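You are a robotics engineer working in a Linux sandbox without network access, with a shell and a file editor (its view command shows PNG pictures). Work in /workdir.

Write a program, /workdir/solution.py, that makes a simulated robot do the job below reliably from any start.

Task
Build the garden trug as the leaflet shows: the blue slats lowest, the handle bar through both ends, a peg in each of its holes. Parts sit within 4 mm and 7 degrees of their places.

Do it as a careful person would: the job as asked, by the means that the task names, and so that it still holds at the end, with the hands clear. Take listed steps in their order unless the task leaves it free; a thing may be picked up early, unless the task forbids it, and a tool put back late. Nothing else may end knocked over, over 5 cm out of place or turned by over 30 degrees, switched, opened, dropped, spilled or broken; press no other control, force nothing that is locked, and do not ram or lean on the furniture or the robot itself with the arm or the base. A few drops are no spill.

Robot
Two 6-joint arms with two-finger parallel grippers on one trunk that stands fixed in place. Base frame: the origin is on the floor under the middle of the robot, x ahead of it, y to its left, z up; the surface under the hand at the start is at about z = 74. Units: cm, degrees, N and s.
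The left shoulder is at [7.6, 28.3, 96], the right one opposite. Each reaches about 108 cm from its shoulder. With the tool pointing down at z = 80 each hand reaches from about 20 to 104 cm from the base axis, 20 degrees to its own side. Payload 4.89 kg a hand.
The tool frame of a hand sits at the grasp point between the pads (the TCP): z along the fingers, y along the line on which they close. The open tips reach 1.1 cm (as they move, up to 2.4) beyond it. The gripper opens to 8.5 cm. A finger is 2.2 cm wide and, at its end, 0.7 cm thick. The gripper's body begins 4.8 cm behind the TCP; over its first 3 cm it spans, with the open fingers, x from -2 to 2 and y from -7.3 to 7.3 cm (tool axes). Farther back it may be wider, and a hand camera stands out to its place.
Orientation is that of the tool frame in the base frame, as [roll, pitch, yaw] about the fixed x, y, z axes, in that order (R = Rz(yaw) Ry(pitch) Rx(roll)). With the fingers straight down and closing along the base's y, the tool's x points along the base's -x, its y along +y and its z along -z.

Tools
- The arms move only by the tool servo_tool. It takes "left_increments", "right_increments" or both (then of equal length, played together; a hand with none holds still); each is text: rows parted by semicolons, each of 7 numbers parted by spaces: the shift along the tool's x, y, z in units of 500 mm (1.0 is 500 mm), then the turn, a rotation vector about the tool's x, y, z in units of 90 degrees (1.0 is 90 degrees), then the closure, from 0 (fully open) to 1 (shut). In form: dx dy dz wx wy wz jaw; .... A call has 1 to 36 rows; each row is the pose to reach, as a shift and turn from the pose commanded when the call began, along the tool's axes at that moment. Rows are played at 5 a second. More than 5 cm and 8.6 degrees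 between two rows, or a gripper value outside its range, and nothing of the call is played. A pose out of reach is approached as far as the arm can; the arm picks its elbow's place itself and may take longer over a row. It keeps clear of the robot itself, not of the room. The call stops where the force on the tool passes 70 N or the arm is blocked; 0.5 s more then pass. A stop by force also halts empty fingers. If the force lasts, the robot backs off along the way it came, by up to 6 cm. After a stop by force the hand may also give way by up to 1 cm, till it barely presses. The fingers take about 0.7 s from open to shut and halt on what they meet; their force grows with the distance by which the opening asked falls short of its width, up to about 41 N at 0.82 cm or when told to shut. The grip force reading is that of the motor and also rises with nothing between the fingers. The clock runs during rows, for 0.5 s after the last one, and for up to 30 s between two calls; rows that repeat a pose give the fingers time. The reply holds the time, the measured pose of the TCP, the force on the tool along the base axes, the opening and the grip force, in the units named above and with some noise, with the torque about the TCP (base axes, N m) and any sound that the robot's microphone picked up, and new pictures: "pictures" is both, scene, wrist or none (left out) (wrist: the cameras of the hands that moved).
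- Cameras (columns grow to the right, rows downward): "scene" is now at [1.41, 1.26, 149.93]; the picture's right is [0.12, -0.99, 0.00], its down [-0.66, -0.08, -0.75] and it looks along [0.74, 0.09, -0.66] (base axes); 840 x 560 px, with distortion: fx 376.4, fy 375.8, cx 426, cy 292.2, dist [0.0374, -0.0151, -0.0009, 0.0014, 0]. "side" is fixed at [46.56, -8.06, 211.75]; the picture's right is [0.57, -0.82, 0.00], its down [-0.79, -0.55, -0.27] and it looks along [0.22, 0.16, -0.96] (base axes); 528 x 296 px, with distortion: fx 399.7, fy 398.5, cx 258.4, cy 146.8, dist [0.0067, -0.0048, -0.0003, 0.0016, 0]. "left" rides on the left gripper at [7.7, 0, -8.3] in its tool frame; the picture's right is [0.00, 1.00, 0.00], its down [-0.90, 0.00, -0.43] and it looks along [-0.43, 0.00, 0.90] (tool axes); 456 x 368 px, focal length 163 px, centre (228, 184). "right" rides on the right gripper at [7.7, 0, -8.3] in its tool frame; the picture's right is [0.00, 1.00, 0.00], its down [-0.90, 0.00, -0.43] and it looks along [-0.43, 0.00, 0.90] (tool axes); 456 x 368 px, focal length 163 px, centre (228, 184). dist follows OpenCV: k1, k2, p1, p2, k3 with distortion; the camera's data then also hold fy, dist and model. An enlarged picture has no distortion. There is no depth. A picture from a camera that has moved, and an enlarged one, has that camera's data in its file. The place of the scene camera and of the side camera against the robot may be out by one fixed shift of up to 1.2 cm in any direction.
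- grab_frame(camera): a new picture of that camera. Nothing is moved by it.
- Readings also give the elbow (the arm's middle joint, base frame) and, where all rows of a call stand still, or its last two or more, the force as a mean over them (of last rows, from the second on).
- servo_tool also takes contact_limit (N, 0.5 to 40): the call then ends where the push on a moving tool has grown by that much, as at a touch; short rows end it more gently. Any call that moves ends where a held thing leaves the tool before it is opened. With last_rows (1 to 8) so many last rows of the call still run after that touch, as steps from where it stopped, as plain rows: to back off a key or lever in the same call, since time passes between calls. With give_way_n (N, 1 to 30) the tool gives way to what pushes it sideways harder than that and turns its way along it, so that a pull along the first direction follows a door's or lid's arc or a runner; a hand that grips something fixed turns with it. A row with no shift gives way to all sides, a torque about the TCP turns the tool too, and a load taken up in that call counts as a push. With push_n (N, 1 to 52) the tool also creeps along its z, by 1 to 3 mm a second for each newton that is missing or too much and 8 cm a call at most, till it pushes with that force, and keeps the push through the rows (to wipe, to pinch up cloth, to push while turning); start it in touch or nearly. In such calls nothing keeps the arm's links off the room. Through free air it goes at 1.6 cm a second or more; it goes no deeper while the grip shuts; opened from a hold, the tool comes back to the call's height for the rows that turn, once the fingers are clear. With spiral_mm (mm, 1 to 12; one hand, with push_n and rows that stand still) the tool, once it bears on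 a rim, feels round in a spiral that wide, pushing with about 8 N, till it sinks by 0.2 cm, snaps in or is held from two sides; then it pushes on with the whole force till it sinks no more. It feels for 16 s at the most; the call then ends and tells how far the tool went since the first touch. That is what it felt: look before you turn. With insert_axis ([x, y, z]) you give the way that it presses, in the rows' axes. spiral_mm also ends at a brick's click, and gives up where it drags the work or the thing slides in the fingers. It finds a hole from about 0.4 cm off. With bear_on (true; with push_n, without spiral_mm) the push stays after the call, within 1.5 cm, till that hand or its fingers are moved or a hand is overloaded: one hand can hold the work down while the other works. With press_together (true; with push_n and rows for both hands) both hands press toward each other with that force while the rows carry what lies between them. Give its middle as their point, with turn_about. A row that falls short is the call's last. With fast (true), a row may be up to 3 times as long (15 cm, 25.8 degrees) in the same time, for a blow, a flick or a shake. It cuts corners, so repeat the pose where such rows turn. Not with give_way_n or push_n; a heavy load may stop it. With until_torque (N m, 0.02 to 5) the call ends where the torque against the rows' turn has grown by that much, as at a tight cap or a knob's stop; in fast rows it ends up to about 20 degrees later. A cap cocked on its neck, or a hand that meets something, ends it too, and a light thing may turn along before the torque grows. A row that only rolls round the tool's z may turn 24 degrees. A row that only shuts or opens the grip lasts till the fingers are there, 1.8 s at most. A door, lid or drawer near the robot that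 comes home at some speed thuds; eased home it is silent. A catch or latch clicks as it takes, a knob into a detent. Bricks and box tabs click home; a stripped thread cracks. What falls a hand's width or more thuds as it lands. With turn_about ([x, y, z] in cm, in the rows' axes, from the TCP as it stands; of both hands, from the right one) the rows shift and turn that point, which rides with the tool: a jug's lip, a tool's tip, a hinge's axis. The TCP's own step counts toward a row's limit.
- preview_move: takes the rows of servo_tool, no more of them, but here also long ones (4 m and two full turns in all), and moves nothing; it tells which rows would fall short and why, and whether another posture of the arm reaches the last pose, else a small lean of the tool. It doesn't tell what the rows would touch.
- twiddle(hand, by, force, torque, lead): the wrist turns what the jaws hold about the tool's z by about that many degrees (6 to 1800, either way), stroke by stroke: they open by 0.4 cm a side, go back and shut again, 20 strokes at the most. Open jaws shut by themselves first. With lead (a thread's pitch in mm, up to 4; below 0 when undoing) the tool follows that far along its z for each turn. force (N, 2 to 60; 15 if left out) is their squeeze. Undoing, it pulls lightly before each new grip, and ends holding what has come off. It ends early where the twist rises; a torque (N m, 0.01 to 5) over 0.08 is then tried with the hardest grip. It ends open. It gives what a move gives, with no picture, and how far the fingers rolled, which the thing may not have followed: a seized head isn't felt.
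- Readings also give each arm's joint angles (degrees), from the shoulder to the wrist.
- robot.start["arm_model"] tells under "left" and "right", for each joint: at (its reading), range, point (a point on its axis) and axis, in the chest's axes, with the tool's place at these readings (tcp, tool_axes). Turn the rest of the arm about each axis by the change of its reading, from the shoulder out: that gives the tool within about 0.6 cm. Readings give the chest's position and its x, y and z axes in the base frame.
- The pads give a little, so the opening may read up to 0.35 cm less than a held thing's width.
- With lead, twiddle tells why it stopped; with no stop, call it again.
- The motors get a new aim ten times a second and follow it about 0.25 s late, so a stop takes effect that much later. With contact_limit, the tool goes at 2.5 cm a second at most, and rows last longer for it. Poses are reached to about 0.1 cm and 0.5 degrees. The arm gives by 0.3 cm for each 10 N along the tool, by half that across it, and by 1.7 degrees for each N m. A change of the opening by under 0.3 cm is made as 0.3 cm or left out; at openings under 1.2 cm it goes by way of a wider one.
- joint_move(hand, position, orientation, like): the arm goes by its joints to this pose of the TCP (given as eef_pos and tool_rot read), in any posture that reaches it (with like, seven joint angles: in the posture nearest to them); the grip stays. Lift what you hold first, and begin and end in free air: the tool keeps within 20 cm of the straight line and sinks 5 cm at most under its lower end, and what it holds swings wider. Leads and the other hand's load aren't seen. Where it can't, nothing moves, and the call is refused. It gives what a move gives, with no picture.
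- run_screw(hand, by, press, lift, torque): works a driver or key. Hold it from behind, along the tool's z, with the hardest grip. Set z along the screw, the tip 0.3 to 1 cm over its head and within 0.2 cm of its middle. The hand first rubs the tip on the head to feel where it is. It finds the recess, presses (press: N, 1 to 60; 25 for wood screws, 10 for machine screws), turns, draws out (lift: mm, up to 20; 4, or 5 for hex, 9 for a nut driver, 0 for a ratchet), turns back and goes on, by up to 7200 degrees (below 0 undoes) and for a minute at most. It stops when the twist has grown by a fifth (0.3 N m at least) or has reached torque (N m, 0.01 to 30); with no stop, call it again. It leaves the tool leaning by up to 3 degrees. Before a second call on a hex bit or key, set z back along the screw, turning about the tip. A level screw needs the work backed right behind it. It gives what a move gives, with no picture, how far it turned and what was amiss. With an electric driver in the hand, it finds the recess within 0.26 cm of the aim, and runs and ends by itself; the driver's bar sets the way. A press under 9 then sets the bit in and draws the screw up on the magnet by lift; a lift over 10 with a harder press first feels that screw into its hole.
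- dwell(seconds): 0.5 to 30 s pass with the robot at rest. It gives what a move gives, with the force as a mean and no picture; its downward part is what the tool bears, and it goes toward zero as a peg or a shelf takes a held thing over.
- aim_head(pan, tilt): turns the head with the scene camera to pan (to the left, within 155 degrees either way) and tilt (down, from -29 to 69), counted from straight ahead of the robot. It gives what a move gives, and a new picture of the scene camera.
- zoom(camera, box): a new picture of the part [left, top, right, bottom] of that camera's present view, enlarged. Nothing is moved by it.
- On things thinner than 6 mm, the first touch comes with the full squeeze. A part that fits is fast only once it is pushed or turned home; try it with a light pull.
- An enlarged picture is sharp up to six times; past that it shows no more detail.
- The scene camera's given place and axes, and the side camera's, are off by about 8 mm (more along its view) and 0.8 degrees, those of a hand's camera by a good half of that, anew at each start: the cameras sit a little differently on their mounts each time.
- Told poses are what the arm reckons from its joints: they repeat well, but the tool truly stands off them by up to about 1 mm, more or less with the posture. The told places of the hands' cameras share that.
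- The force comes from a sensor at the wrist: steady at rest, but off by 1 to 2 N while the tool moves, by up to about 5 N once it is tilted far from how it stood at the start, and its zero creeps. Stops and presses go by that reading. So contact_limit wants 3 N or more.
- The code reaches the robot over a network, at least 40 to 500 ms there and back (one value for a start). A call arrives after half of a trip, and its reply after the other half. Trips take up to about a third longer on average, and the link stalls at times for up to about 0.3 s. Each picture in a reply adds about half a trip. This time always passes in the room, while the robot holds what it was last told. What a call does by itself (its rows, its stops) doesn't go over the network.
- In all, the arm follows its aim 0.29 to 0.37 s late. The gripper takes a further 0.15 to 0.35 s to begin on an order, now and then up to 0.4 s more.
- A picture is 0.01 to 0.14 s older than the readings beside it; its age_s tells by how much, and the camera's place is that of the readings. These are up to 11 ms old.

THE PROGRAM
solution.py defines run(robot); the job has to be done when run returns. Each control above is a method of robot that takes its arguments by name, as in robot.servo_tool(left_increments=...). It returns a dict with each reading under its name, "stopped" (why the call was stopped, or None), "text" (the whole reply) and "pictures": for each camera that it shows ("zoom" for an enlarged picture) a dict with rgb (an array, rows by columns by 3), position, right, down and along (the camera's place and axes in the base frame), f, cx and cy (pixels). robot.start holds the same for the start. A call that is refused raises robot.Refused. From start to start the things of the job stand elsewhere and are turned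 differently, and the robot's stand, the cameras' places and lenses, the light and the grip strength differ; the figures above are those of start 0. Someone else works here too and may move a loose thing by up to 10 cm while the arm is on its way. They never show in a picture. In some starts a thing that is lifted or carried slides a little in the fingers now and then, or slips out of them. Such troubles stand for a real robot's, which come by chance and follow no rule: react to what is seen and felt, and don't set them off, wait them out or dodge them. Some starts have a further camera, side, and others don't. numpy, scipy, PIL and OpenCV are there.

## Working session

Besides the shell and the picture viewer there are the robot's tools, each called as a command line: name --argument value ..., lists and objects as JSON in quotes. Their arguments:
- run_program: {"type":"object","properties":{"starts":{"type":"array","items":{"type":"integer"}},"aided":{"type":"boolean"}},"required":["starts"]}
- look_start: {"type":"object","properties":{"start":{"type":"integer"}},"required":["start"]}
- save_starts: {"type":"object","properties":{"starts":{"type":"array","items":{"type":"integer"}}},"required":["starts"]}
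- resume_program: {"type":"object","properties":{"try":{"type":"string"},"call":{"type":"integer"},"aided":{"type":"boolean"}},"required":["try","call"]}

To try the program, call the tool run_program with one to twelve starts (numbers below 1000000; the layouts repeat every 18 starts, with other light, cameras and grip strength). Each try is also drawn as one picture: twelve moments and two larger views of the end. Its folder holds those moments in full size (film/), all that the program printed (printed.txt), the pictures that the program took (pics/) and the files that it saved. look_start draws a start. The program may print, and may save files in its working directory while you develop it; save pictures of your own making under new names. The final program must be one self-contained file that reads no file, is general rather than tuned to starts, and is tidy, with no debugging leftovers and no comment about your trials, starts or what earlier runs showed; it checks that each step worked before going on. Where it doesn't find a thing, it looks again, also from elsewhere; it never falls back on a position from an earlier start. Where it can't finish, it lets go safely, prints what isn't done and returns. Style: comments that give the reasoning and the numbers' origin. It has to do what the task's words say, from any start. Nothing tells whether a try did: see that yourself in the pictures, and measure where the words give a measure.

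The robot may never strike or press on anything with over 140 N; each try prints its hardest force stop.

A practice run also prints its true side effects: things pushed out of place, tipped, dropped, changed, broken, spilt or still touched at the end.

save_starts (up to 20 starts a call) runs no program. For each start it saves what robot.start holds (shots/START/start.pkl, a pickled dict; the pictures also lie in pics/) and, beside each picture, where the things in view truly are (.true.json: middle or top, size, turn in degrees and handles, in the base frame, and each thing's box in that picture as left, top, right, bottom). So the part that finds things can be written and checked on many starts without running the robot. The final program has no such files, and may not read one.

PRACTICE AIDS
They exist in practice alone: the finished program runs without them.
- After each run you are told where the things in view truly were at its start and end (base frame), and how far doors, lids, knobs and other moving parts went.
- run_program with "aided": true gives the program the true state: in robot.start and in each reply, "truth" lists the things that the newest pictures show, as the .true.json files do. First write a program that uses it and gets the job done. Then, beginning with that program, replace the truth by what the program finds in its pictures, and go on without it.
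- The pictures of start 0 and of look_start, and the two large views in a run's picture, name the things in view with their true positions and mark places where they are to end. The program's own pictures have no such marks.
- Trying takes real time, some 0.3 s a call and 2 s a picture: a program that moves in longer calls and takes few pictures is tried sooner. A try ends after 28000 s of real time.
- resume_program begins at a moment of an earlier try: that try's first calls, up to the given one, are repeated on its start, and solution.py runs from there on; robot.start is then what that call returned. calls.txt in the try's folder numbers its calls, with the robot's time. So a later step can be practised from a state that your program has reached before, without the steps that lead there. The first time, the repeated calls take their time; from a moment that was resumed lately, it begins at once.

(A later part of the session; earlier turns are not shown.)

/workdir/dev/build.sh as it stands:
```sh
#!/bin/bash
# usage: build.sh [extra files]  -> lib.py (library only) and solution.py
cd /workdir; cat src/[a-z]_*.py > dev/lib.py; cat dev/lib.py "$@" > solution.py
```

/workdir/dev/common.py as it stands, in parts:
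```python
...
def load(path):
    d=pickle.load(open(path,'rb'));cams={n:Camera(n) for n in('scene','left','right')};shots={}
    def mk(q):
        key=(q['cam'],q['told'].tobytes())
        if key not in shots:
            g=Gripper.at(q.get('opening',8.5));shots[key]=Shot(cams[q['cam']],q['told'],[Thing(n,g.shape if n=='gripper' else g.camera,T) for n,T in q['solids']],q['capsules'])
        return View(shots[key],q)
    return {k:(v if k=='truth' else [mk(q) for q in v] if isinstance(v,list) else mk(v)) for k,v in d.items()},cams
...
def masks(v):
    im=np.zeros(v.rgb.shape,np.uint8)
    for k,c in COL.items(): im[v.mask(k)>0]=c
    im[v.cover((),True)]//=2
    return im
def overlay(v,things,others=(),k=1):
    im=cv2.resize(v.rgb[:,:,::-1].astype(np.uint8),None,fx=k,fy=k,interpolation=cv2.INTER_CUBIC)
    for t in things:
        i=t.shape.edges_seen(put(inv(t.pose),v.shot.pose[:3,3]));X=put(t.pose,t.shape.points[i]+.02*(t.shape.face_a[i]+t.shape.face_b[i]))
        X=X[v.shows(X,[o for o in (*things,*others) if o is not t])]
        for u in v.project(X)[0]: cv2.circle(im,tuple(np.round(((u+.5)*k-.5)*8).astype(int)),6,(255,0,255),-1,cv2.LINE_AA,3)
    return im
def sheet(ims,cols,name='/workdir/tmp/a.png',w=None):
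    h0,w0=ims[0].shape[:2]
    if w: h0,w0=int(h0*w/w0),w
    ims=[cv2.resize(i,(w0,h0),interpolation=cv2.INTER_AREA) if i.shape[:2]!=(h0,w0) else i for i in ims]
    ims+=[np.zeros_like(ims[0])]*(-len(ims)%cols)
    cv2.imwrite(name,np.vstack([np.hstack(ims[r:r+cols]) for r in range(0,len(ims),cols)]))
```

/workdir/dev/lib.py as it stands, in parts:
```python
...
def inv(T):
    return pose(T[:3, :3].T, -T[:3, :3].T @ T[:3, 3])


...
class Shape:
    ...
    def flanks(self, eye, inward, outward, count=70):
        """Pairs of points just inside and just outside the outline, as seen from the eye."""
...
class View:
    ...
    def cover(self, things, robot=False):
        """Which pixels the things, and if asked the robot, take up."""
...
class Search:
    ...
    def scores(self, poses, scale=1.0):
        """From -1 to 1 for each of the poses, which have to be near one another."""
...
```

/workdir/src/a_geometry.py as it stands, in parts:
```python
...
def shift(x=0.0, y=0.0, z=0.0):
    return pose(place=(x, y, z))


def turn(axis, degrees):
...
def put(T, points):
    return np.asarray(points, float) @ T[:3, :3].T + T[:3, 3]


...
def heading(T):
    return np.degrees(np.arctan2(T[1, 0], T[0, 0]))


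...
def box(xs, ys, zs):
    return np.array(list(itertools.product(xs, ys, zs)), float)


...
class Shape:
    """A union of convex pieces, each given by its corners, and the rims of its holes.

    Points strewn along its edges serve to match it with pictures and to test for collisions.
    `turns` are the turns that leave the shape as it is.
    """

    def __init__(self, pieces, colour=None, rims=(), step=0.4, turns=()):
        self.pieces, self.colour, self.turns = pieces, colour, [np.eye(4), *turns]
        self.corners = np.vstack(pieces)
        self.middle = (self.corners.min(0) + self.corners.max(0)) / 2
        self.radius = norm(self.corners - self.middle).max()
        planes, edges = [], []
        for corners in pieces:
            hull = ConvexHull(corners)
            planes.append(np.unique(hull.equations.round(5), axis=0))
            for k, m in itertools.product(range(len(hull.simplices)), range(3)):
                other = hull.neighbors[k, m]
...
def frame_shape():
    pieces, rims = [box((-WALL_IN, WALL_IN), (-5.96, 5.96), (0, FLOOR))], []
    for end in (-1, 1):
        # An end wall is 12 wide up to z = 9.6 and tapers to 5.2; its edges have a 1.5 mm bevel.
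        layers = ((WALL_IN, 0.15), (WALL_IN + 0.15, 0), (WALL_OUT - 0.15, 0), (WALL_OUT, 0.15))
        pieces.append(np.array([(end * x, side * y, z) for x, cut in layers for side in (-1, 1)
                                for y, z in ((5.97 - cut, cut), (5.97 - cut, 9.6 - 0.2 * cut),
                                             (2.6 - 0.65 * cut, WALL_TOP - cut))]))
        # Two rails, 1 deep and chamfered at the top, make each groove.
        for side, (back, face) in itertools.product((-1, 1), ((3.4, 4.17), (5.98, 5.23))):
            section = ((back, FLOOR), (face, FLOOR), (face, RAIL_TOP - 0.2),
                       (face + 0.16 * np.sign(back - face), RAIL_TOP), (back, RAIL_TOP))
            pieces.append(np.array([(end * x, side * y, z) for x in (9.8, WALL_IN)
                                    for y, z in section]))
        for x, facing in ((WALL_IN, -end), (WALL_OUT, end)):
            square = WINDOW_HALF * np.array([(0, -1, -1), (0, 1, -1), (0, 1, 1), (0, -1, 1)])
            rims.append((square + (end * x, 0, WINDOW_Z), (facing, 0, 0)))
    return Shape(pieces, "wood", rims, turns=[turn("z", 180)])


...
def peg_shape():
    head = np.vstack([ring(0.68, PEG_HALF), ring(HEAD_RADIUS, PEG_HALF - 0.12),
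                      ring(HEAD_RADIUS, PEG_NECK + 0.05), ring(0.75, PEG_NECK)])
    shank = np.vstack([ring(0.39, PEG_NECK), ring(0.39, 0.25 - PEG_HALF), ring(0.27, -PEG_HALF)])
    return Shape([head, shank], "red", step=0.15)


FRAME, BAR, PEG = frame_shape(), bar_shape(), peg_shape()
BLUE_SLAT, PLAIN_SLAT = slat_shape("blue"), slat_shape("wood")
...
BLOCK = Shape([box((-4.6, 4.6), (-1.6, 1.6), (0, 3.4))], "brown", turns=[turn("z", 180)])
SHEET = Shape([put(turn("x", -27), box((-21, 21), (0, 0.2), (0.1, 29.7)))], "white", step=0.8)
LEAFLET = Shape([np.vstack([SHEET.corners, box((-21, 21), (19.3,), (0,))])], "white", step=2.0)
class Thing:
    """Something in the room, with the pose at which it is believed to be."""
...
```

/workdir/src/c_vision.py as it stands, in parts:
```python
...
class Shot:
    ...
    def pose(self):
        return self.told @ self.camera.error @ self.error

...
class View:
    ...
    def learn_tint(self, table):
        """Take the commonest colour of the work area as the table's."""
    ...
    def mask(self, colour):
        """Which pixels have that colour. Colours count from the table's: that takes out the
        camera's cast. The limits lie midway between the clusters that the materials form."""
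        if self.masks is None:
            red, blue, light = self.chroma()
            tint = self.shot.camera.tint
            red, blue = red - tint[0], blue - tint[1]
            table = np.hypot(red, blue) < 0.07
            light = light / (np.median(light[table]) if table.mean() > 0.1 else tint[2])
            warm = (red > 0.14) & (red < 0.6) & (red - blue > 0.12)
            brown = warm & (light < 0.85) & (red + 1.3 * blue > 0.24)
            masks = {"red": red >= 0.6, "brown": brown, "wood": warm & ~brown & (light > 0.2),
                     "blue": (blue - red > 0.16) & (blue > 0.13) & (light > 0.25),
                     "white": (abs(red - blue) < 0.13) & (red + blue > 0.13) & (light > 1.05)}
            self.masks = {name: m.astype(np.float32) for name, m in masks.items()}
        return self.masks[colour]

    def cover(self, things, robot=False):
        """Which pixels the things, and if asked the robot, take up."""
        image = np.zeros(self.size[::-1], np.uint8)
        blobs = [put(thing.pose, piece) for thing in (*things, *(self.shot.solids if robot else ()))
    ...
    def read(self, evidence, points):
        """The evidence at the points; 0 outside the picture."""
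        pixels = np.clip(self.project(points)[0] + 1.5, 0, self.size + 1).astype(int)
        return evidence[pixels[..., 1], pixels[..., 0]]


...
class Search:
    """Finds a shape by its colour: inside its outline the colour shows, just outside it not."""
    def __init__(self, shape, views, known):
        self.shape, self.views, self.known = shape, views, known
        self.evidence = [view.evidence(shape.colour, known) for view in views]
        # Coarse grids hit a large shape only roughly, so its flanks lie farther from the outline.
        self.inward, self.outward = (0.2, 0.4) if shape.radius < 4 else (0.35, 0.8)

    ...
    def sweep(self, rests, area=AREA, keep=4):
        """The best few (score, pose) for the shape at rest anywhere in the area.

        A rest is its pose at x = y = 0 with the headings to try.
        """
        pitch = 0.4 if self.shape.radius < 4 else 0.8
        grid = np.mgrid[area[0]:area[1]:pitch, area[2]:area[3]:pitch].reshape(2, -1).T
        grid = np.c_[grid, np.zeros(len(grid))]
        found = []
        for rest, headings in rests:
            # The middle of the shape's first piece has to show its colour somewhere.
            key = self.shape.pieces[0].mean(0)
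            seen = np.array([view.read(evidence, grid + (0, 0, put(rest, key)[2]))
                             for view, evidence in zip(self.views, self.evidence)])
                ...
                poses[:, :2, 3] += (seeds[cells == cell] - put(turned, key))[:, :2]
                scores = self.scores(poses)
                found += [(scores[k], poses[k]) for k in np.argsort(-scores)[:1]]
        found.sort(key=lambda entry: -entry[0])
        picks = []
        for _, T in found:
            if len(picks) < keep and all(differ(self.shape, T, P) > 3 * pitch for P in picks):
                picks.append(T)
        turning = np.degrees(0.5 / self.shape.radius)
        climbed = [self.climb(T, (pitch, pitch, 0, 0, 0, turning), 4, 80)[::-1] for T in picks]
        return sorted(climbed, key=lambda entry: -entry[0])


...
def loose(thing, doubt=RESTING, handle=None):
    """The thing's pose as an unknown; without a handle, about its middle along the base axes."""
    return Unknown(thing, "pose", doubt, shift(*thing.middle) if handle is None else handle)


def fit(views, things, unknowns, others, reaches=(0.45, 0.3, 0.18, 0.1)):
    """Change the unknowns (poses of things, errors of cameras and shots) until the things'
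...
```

View /workdir/tmp/a.png

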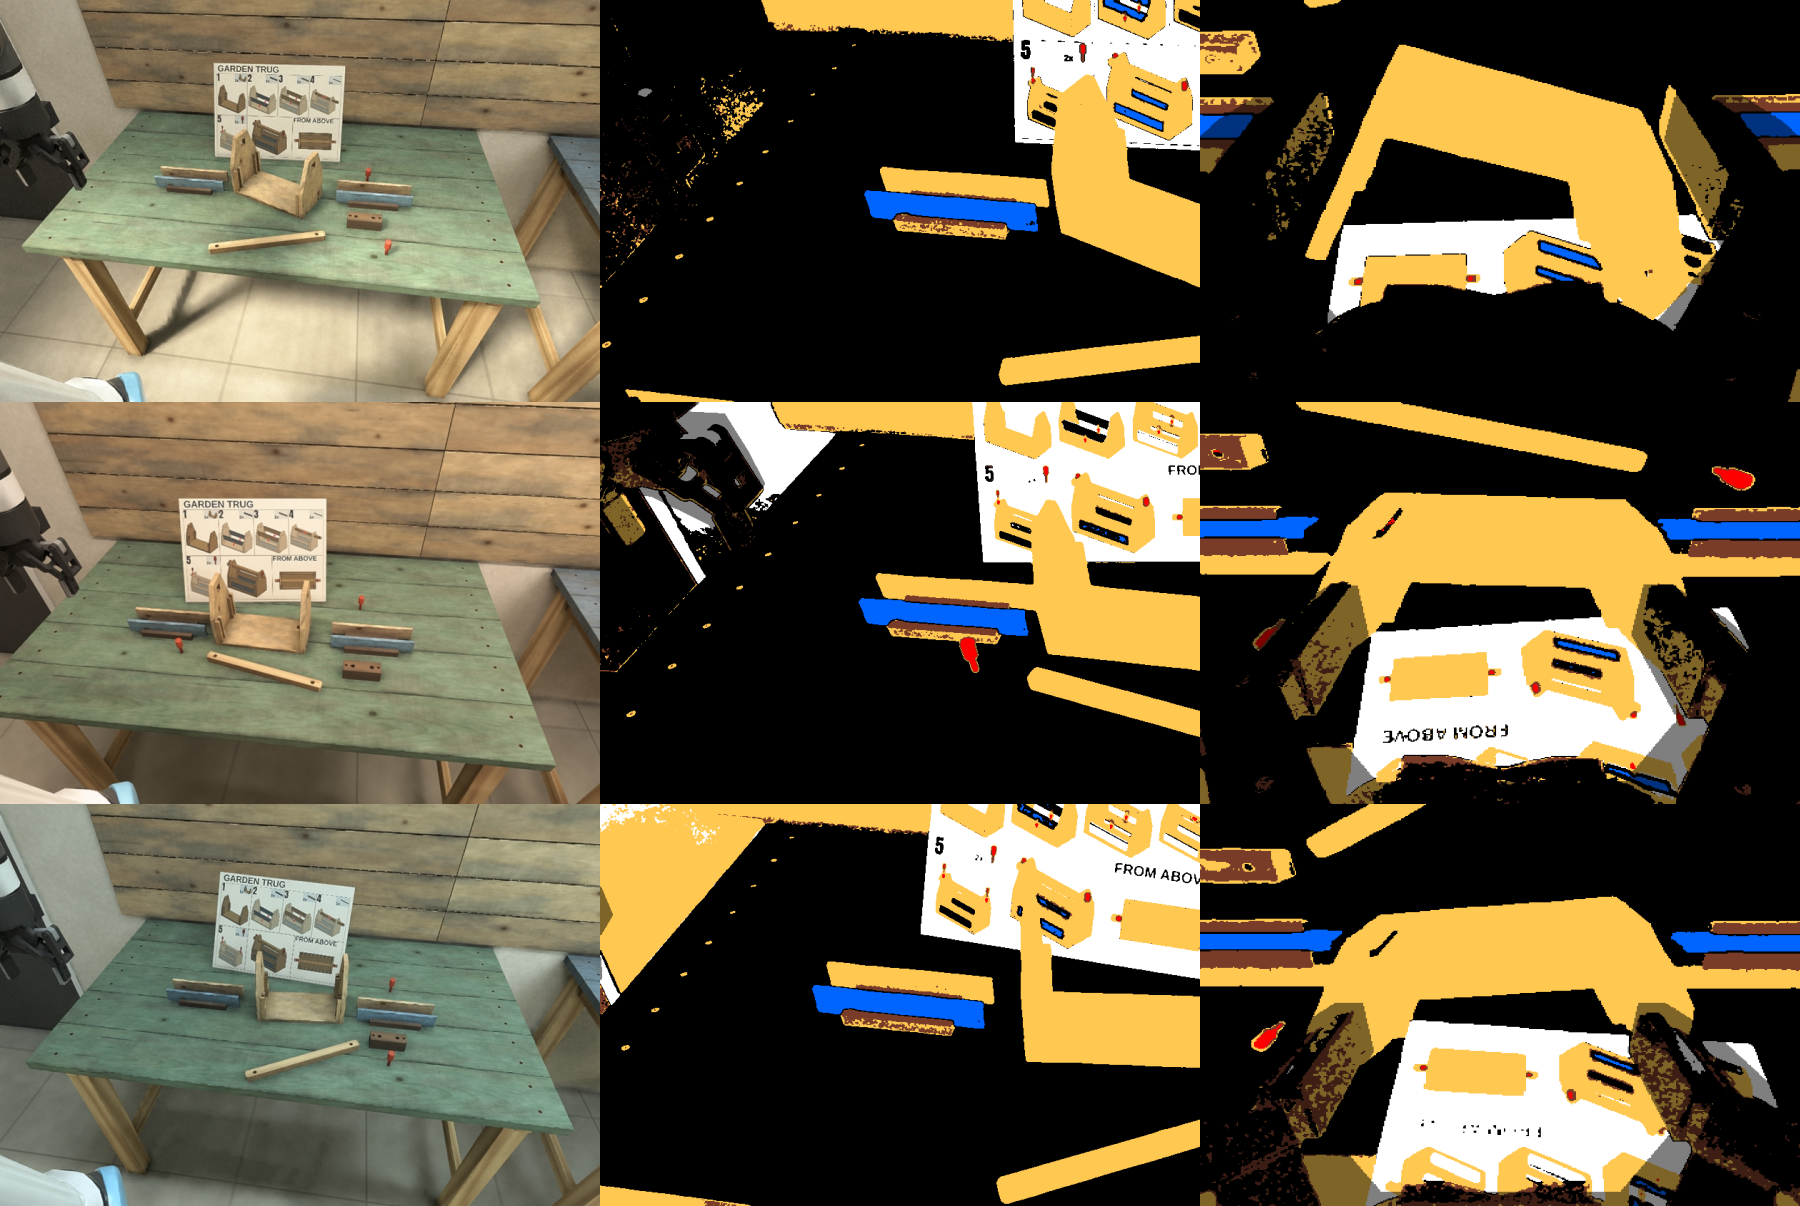

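```bash
cd /workdir; python3 - <<'EOF'
import re
p='src/a_geometry.py';s=open(p).read()
s=s.replace('''    `turns` are the turns that leave the shape as it is.
    """

    def __init__(self, pieces, colour=None, rims=(), step=0.4, turns=()):
        self.pieces, self.colour, self.turns = pieces, colour, [np.eye(4), *turns]
''','''    `turns` leave the shape as it is; `grain` is the pitch of the grid on which it is sought.
    """

    def __init__(self, pieces, colour=None, rims=(), step=0.4, turns=(), grain=0.8):
        self.pieces, self.colour, self.grain = pieces, colour, grain
        self.turns = [np.eye(4), *turns]
''')
s=s.replace('Shape(pieces, "wood", rims, turns=[turn("z", 180)])','Shape(pieces, "wood", rims, turns=[turn("z", 180)], grain=1.2)')
s=s.replace('Shape([head, shank], "red", step=0.15)','Shape([head, shank], "red", step=0.15, grain=0.4)')
s=s.replace('SHEET = Shape([put(turn("x", -27), box((-21, 21), (0, 0.2), (0.1, 29.7)))], "white", step=0.8)','SHEET = Shape([put(turn("x", -27), box((-21, 21), (0, 0.2), (0.1, 29.7)))], "white", step=0.8,\n              grain=2.0)')
open(p,'w').write(s)
p='src/c_vision.py';s=open(p).read()
s=s.replace("brown = warm & (light < 0.85) & (red + 1.3 * blue > 0.24)","brown = warm & (light < 0.9) & (red + 1.3 * blue > 0.3 * light - 0.03)")
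s=s.replace('''            self.masks = {name: m.astype(np.float32) for name, m in masks.items()}
''','''            self.masks = {name: m.astype(np.float32) for name, m in masks.items()}
            # The leaflet's drawings and whatever stands before it leave gaps in its white.
            for patch in cv2.findContours(masks["white"].astype(np.uint8), cv2.RETR_EXTERNAL,
                                          cv2.CHAIN_APPROX_SIMPLE)[0]:
                cv2.fillConvexPoly(self.masks["white"], cv2.convexHull(patch), 1.0)
''')
s=s.replace("self.inward, self.outward = (0.2, 0.4) if shape.radius < 4 else (0.35, 0.8)","self.inward, self.outward = 0.45 * shape.grain, shape.grain")
s=s.replace("pitch = 0.4 if self.shape.radius < 4 else 0.8","pitch = self.shape.grain")
s=s.replace("turning = np.degrees(0.5 / self.shape.radius)","turning = np.degrees(0.6 * pitch / self.shape.radius)")
open(p,'w').write(s)
EOF
dev/build.sh; cat > dev/t_det.py <<'EOF'
from common import *
import sys
ims=[]
for s in (1,2,9,10,13,15):
    d,cams=load(f'runs/004_start{s}/log.pkl');t0=time.time()
    d['area'].learn_tint(74);d['left'][0].learn_tint(74);d['right'][0].learn_tint(74)
    known=[];Z=74
    def get(name,shape,rests,views,n=1):
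        for k in range(n):
            t1=time.time();c=Search(shape,views,known).sweep(rests)
            th=Thing(name,shape,c[0][1]);r,db=fit(views,[th],[loose(th)],known)
            print(s,name,np.array([q[0] for q in c]),c[0][1][:3,3],th.pose[:3,3],round(heading(th.pose),1),np.array(r[th]),round(time.time()-t1,1))
            known.append(th)
    V=[d['area']]
    get('leaflet',SHEET,[(shift(z=Z),range(-130,-50,5))],V)
    get('frame',FRAME,[(shift(z=Z),range(0,180,5))],V)
    V=[d['area']]+d['near']
    get('blue',BLUE_SLAT,[(shift(z=Z+2.5),range(0,180,4))],V,2)
    get('bar',BAR,[(shift(z=Z+1),range(0,180,3))],V)
    get('plain',PLAIN_SLAT,[(shift(z=Z+2.5),range(0,180,4))],V,2)
    get('block',BLOCK,[(shift(z=Z),range(0,180,10))],V)
    get('peg',PEG,[(shift(z=Z+2.5),[0])],V,2)
    ims.append(overlay(d['area'],known,k=2)[200:750,300:1300])
sheet(ims,2,w=900)
EOF
python3 dev/t_det.py
```

```text
1 leaflet [1.   0.77 0.58 0.15] [105.94  21.88  74.  ] [106.39  21.66  74.01] -85.6 [  0.84 180.  ] 0.3
1 frame [0.8  0.79 0.74 0.33] [87.23 18.86 74.  ] [86.96 18.68 74.01] 68.2 [  0.87 641.  ] 2.5
1 blue [0.35 0.34 0.06 0.04] [85.22 45.21 76.5 ] [85.21 45.13 76.49] 90.6 [  0.87 447.  ] 1.9
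1 blue [0.34 0.06 0.04 0.02] [85.94 -9.98 76.5 ] [85.92 -9.89 76.52] 90.7 [  0.79 420.  ] 1.2
1 bar [0.94 0.81 0.37 0.31] [66.74 17.45 75.  ] [66.56 17.53 75.01] 106.9 [  0.98 871.  ] 14.7
1 plain [0.47 0.4  0.35 0.34] [90.53 -9.85 76.5 ] [90.88 -9.93 76.51] 90.8 [  0.89 244.  ] 9.3
1 plain [0.4  0.35 0.34 0.32] [51.8  54.09 76.5 ] [52.02 53.65 76.5 ] 90.1 [  0.62 246.  ] 9.0
1 block [0.32 0.28 0.22 0.18] [ 91.7  -50.41  74.  ] [ 91.85 -50.58  74.  ] -0.1 [  0.12 120.  ] 1.0
1 peg [0.27 0.24 0.01] [ 67.49 -13.02  76.5 ] [ 67.4  -13.01  76.5 ] -8.9 [  0.98 194.  ] 0.2
1 peg [0.24 0.01] [96.57 -8.21 76.5 ] [96.53 -8.23 76.5 ] 3.7 [  0.98 184.  ] 0.1
2 leaflet [1.   1.   0.98 0.79] [85.56 27.03 74.  ] [85.76 26.91 74.02] -84.6 [  0.7 180. ] 0.3
2 frame [0.76 0.76 0.4  0.21] [72.18 21.65 74.  ] [72.18 21.52 73.97] 87.8 [  0.88 615.  ] 1.5
2 blue [0.36 0.35 0.08 0.  ] [69.68 47.75 76.5 ] [69.56 47.6  76.51] 89.5 [  0.69 424.  ] 1.5
2 blue [0.35 0.01 0.01 0.  ] [68.97 -7.27 76.5 ] [68.95 -7.21 76.49] 89.4 [  0.65 420.  ] 0.8
2 bar [0.99 0.19 0.18 0.16] [58.78 19.52 75.  ] [58.67 19.47 74.98] 77.1 [  0.98 924.  ] 6.4
2 plain [0.35 0.33 0.3  0.22] [ 68.26 -50.63  76.5 ] [ 67.96 -50.6   76.5 ] 141.7 [  0.52 210.  ] 5.0
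2 plain [0.33 0.3  0.22 0.2 ] [ 75.22 -50.07  76.5 ] [ 74.97 -49.83  76.5 ] 145.8 [  0.7 210. ] 4.7
2 block [0.5  0.29 0.28 0.25] [60.5  -4.78 74.  ] [60.5  -4.75 73.99] 89.5 [  1. 206.] 0.9
2 peg [0.46 0.15 0.05 0.04] [63.55 41.9  76.5 ] [63.27 41.75 76.5 ] -1.8 [  0.99 196.  ] 0.2
2 peg [0.15 0.05 0.05 0.04] [84.51 -4.42 76.5 ] [84.43 -4.39 76.5 ] 1.3 [  1. 206.] 0.2
9 leaflet [1.   0.2  0.14 0.1 ] [110.05  11.74  74.  ] [109.66  11.87  74.  ] -104.2 [  0.73 180.  ] 0.3
9 frame [0.74 0.73 0.64 0.52] [92.84 17.39 74.  ] [92.6  17.56 74.03] 97.4 [  0.82 559.  ] 2.9
9 blue [0.35 0.35 0.21 0.03] [91.   -7.86 76.5 ] [90.99 -7.88 76.52] 89.6 [  0.99 420.  ] 1.9
9 blue [0.35 0.21 0.03 0.01] [91.31 48.07 76.5 ] [91.33 48.18 76.52] 89.8 [  0.92 424.  ] 1.1
9 bar [0.99 0.99 0.77 0.38] [71.71 22.72 75.  ] [71.58 22.72 75.02] 83.6 [  0.95 858.  ] 17.5
9 plain [0.39 0.37 0.36 0.33] [57.06 64.24 76.5 ] [57.26 63.64 76.5 ] 89.8 [  0.58 257.  ] 10.9
9 plain [0.36 0.31 0.31 0.28] [ 47.39 -41.42  76.5 ] [ 47.31 -41.27  76.5 ] -0.7 [  0.64 212.  ] 10.8
9 block [0.66 0.36 0.34 0.29] [82.35 -5.32 74.  ] [82.28 -5.33 74.01] 89.9 [  0.99 206.  ] 1.2
9 peg [0.54 0.43 0.02] [80.08 15.43 76.5 ] [79.94 15.4  76.5 ] -6.7 [  1. 306.] 0.2
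9 peg [0.43 0.02] [ 85.02 -13.97  76.5 ] [ 84.56 -13.92  76.5 ] -2.7 [  0.99 206.  ] 0.1
10 leaflet [0.99 0.99 0.95 0.29] [97.94 22.34 74.  ] [97.94 22.52 74.01] -99.9 [  0.68 180.  ] 0.2
10 frame [0.71 0.45 0.33 0.32] [83.11 11.22 74.  ] [83.09 10.87 74.  ] 95.5 [  0.88 558.  ] 1.9
10 blue [0.35 0.32 0.02 0.02] [81.12 39.54 76.5 ] [81.14 39.66 76.52] 89.3 [  0.8 422. ] 1.4
10 blue [0.32 0.02 0.02 0.01] [ 80.29 -15.7   76.5 ] [ 80.36 -15.66  76.5 ] 89.1 [  0.81 420.  ] 1.0
10 bar [0.99 0.62 0.38 0.29] [63.31  7.55 75.  ] [63.2   7.54 74.99] 118.3 [  0.99 858.  ] 7.7
10 plain [0.34 0.31 0.3  0.18] [ 40.55 -32.89  76.5 ] [ 40.13 -32.58  76.5 ] 137.5 [  0.54 186.  ] 4.6
10 plain [0.31 0.3  0.18 0.17] [41.44 44.38 76.5 ] [41.37 44.1  76.5 ] 45.5 [  0.49 224.  ] 4.6
10 block [0.63 0.36 0.3  0.3 ] [ 71.87 -13.27  74.  ] [ 71.86 -13.26  73.99] 89.3 [  1. 206.] 1.3
10 peg [0.39 0.22 0.04 0.02] [ 65.77 -13.69  76.5 ] [ 65.06 -13.5   76.5 ] 1.5 [  0.97 194.  ] 0.2
10 peg [0.22 0.04 0.02] [ 94.46 -15.33  76.5 ] [ 94.36 -15.29  76.5 ] -2.4 [  1. 208.] 0.1
13 leaflet [1.   1.   0.96 0.82] [103.24  26.28  74.  ] [103.1   26.03  74.  ] -91.9 [  0.54 180.  ] 0.2
13 frame [0.74 0.37 0.33 0.33] [84.73 21.89 74.  ] [84.28 21.55 74.  ] 88.5 [  0.73 615.  ] 1.9
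13 blue [0.35 0.34 0.07 0.07] [85.86 -7.66 76.5 ] [85.92 -7.75 76.52] 90.0 [  0.72 420.  ] 1.6
13 blue [0.34 0.07 0.07 0.07] [85.84 49.08 76.5 ] [85.81 49.04 76.52] 90.6 [  0.73 424.  ] 1.1
13 bar [0.96 0.69 0.34 0.33] [73.53 26.16 75.  ] [73.46 25.75 75.01] 90.7 [  0.89 889.  ] 8.5
13 plain [0.41 0.34 0.34 0.33] [ 42.37 -41.8   76.5 ] [ 42.17 -41.79  76.5 ] -0.6 [  0.58 166.  ] 5.6
13 plain [0.34 0.34 0.33 0.31] [45.13 51.41 76.5 ] [45.26 51.21 76.5 ] 48.4 [  0.54 238.  ] 5.4
13 block [0.61 0.39 0.38 0.3 ] [77.03 -5.17 74.  ] [77.01 -5.19 74.01] 90.4 [  0.89 206.  ] 1.4
13 peg [0.55 0.39 0.04 0.02] [97.01 21.22 76.5 ] [96.75 21.16 76.5 ] -7.7 [  1. 312.] 0.2
13 peg [0.39 0.04 0.03 0.02] [101.2  -12.14  76.5 ] [101.12 -12.12  76.5 ] 9.8 [  1. 208.] 0.2
15 leaflet [1.   1.   1.   0.59] [103.62   1.89  74.  ] [103.75   1.5   74.01] -76.1 [  0.66 180.  ] 0.2
15 frame [0.72 0.31 0.3  0.29] [80.6  10.81 74.  ] [80.9  10.71 74.02] 87.7 [  0.58 643.  ] 1.8
15 blue [0.35 0.32 0.04 0.02] [ 85.73 -18.27  76.5 ] [ 85.8  -18.28  76.52] 89.2 [  0.82 420.  ] 1.7
15 blue [0.32 0.04 0.02 0.01] [86.5  37.76 76.5 ] [86.56 37.74 76.52] 89.3 [  0.8 422. ] 0.9
15 bar [0.65 0.42 0.35 0.31] [72.36  9.84 75.  ] [72.32  9.84 75.01] 89.3 [  0.95 876.  ] 7.5
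15 plain [0.43 0.42 0.4  0.39] [46.63 51.38 76.5 ] [46.57 51.19 76.5 ] 50.2 [  0.49 308.  ] 5.2
15 plain [0.42 0.4  0.39 0.32] [ 42.   -46.95  76.5 ] [ 41.73 -47.1   76.5 ] 178.4 [  0.7 152. ] 5.2
15 block [0.65 0.5  0.43 0.41] [ 77.13 -15.63  74.  ] [ 77.09 -15.57  74.01] 89.4 [  0.99 206.  ] 1.7
15 peg [0.34 0.19 0.03 0.02] [65.13 -3.41 76.5 ] [65.03 -3.39 76.5 ] 4.3 [  0.99 194.  ] 0.2
15 peg [0.19 0.03 0.02 0.01] [95.48 -0.65 76.5 ] [95.22 -0.36 76.5 ] 5.2 [ 0.91 68.  ] 0.2
```

View /workdir/tmp/a.png

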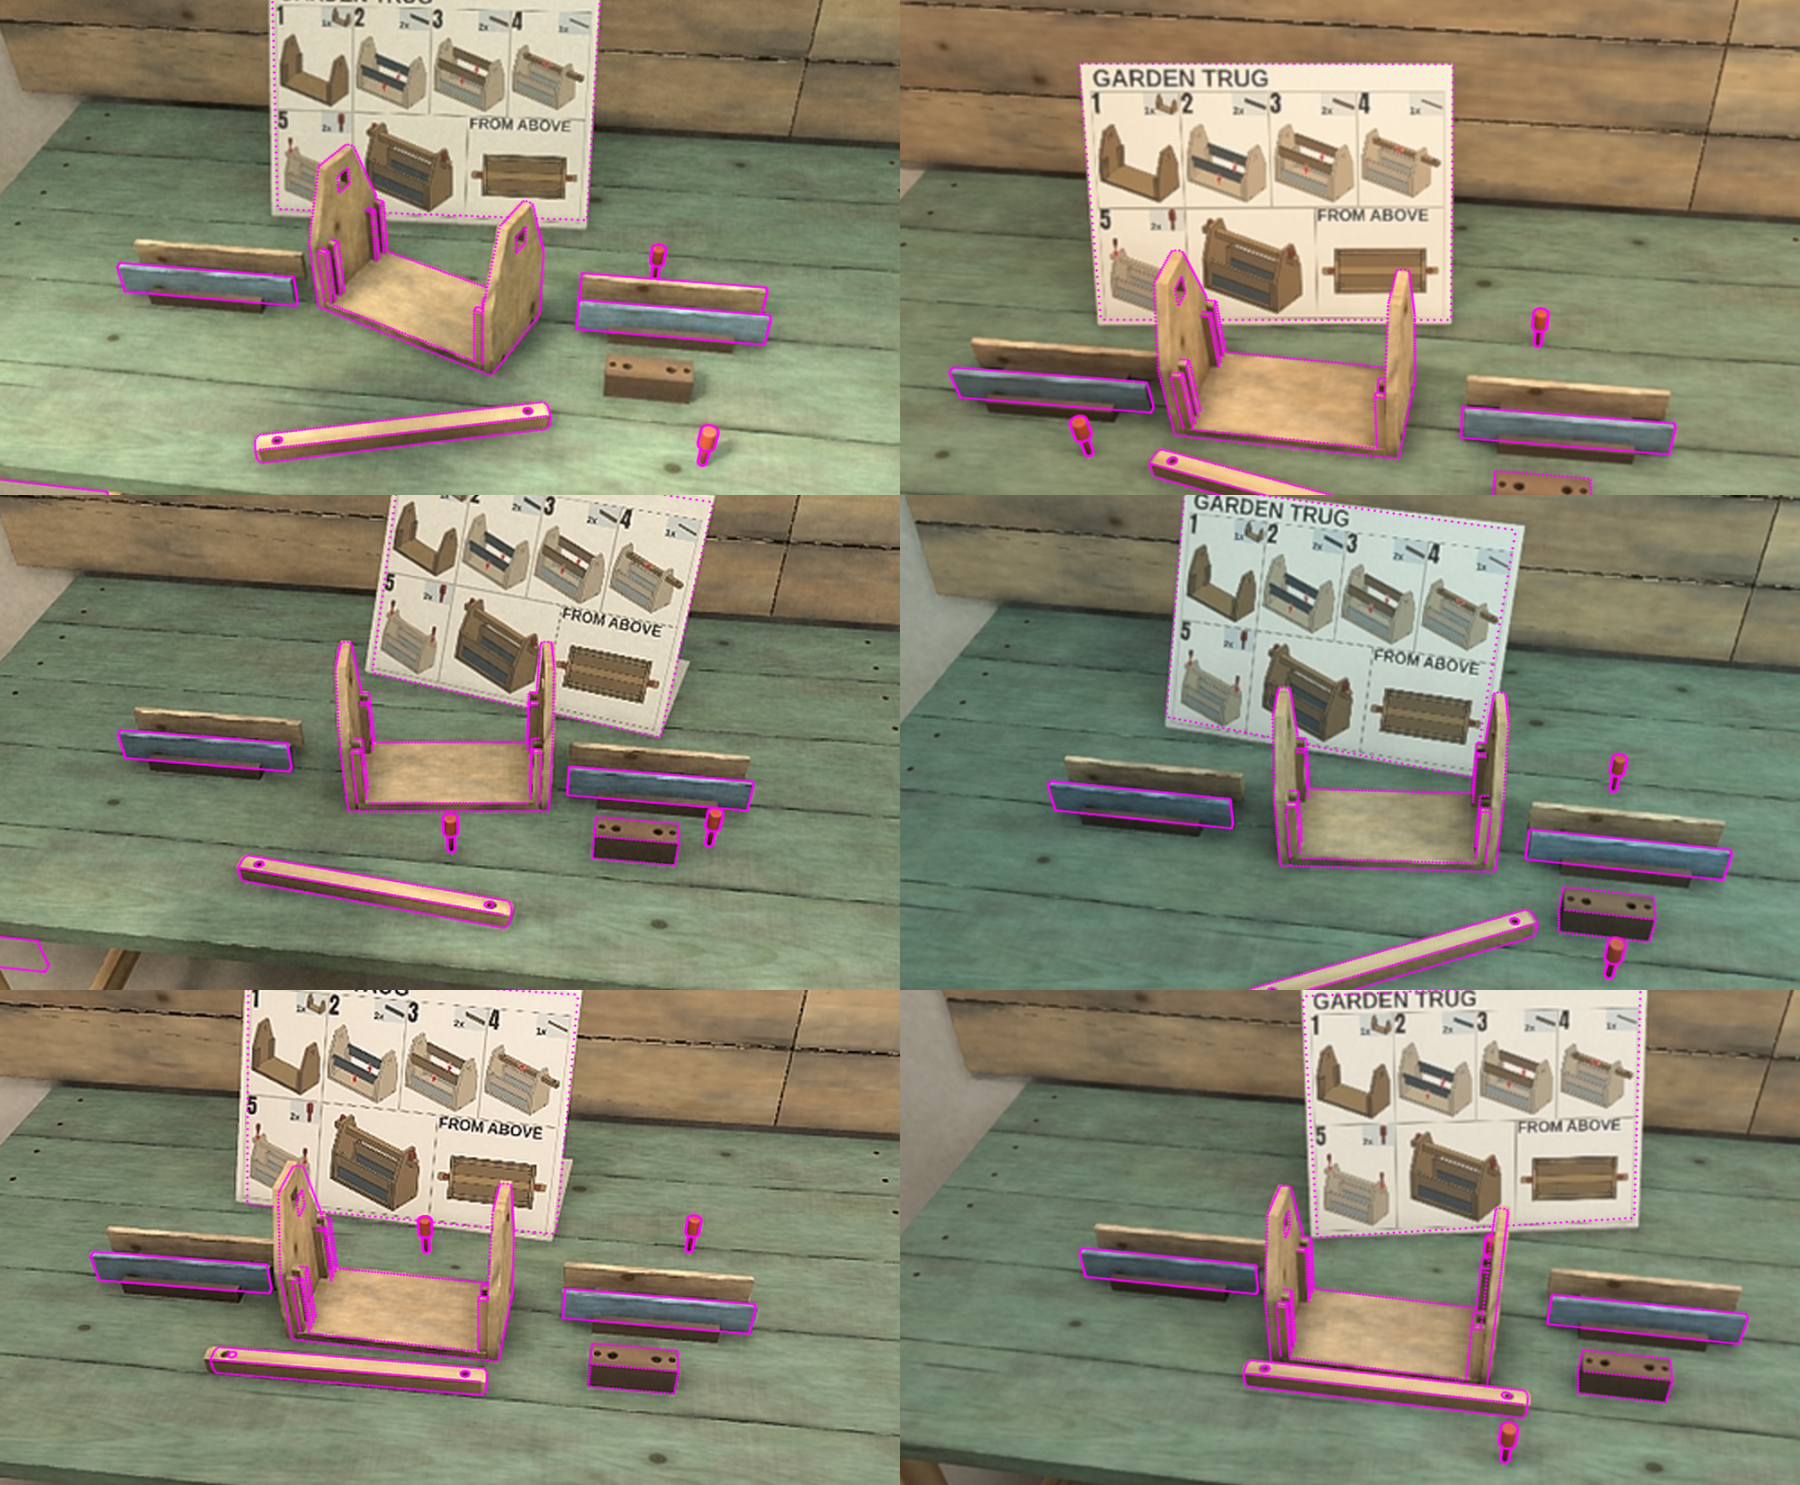

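```bash
cd /workdir; cat > dev/t_dbg.py <<'EOF'
from common import *
d,cams=load(f'runs/004_start9/log.pkl');d['area'].learn_tint(74)
V=[d['area']]+d['near']
for shape,T in ((BLUE_SLAT,shift(91,-7.88,76.5)@turn('z',89.6)),(PEG,shift(84.56,-13.92,76.5))):
  S=Search(shape,V,[])
  for v,e in zip(V,S.evidence):
    a,b=shape.flanks(put(inv(T),v.shot.pose[:3,3]),S.inward,S.outward);print(len(a),v.read(e,put(T,a)).mean(),v.read(e,put(T,b)).mean(),v.cover((),True).mean())
  print(S.scores(T[None]))
EOF
python3 dev/t_dbg.py
```

```text
211 0.3138265 -0.99928635 0.04823328267477204
211 0.4500859 -1.0 0.0
211 0.0 0.0 0.007191404930766633
[0.34]
99 0.06783915 -0.95800334 0.04823328267477204
99 0.81207824 -0.99846905 0.0
99 0.0 0.0 0.007191404930766633
[0.39]
```

```bash
cd /workdir && ls -la . src dev runs shots | head -120 && wc -l src/*.py dev/*.py
```

```text
.:
total 80
drwxr-xr-x  9 agent agent  4096 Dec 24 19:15 .
drwxr-xr-x 22 root  root   4096 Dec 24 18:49 ..
drwxr-xr-x  2 agent agent  4096 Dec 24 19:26 dev
drwxr-xr-x  2 agent agent  4096 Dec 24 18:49 pics
drwxr-xr-x 10 agent agent  4096 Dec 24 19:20 runs
drwxr-xr-x 20 agent agent  4096 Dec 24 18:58 shots
-rw-r--r--  1 agent agent 42314 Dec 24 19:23 solution.py
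drwxr-xr-x  2 agent agent  4096 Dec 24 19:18 src
drwxr-xr-x  3 agent agent  4096 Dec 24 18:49 start0
drwxr-xr-x  2 agent agent  4096 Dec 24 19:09 tmp

dev:
total 108
drwxr-xr-x 2 agent agent  4096 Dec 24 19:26 .
drwxr-xr-x 9 agent agent  4096 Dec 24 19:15 ..
-rwxr-xr-x 1 agent agent   166 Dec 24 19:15 build.sh
-rw-r--r-- 1 agent agent  2598 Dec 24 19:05 cal0.py
-rw-r--r-- 1 agent agent  3322 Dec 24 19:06 cal1.py
-rw-r--r-- 1 agent agent  1529 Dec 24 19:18 collect1.py
-rw-r--r-- 1 agent agent  1573 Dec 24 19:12 colstat.py
-rw-r--r-- 1 agent agent  1774 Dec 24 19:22 common.py
-rw-r--r-- 1 agent agent  2967 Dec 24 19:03 explore1.py
-rw-r--r-- 1 agent agent  7683 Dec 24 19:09 geo_fit.py
-rw-r--r-- 1 agent agent  1207 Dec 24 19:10 geo_fit2.py
-rw-r--r-- 1 agent agent 42314 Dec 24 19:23 lib.py
-rw-r--r-- 1 agent agent  2077 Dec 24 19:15 t_body.py
-rw-r--r-- 1 agent agent   450 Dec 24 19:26 t_dbg.py
-rw-r--r-- 1 agent agent  1152 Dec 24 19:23 t_det.py
-rw-r--r-- 1 agent agent   357 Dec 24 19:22 t_mask.py

runs:
total 40
drwxr-xr-x 10 agent agent 4096 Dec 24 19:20 .
drwxr-xr-x  9 agent agent 4096 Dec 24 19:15 ..
drwxr-xr-x  4 agent agent 4096 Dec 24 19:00 002_start0
drwxr-xr-x  4 agent agent 4096 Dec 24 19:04 003_start0
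drwxr-xr-x  4 agent agent 4096 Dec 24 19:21 004_start1
drwxr-xr-x  4 agent agent 4096 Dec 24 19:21 004_start10
drwxr-xr-x  4 agent agent 4096 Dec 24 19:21 004_start13
drwxr-xr-x  4 agent agent 4096 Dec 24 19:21 004_start15
drwxr-xr-x  4 agent agent 4096 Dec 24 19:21 004_start2
drwxr-xr-x  4 agent agent 4096 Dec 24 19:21 004_start9

shots:
total 80
drwxr-xr-x 20 agent agent 4096 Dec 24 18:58 .
drwxr-xr-x  9 agent agent 4096 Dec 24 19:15 ..
drwxr-xr-x  3 agent agent 4096 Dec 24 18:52 0
drwxr-xr-x  3 agent agent 4096 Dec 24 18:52 1
drwxr-xr-x  3 agent agent 4096 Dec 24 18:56 10
drwxr-xr-x  3 agent agent 4096 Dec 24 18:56 11
drwxr-xr-x  3 agent agent 4096 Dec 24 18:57 12
drwxr-xr-x  3 agent agent 4096 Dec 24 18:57 13
drwxr-xr-x  3 agent agent 4096 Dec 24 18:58 14
drwxr-xr-x  3 agent agent 4096 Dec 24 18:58 15
drwxr-xr-x  3 agent agent 4096 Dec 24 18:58 16
drwxr-xr-x  3 agent agent 4096 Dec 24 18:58 17
drwxr-xr-x  3 agent agent 4096 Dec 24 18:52 2
drwxr-xr-x  3 agent agent 4096 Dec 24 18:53 3
drwxr-xr-x  3 agent agent 4096 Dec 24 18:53 4
drwxr-xr-x  3 agent agent 4096 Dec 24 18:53 5
drwxr-xr-x  3 agent agent 4096 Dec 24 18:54 6
drwxr-xr-x  3 agent agent 4096 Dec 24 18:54 7
drwxr-xr-x  3 agent agent 4096 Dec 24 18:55 8
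drwxr-xr-x  3 agent agent 4096 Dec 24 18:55 9

src:
total 60
drwxr-xr-x 2 agent agent  4096 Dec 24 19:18 .
drwxr-xr-x 9 agent agent  4096 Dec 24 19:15 ..
-rw-r--r-- 1 agent agent 12517 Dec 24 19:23 a_geometry.py
-rw-r--r-- 1 agent agent  4942 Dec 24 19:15 b_body.py
-rw-r--r-- 1 agent agent 18796 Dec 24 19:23 c_vision.py
-rw-r--r-- 1 agent agent  6059 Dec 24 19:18 d_arms.py
   288 src/a_geometry.py
   102 src/b_body.py
   360 src/c_vision.py
   129 src/d_arms.py
    49 dev/cal0.py
    58 dev/cal1.py
    28 dev/collect1.py
    23 dev/colstat.py
    31 dev/common.py
    51 dev/explore1.py
   127 dev/geo_fit.py
    18 dev/geo_fit2.py
   879 dev/lib.py
    33 dev/t_body.py
     8 dev/t_dbg.py
    24 dev/t_det.py
     7 dev/t_mask.py
  2215 total
```

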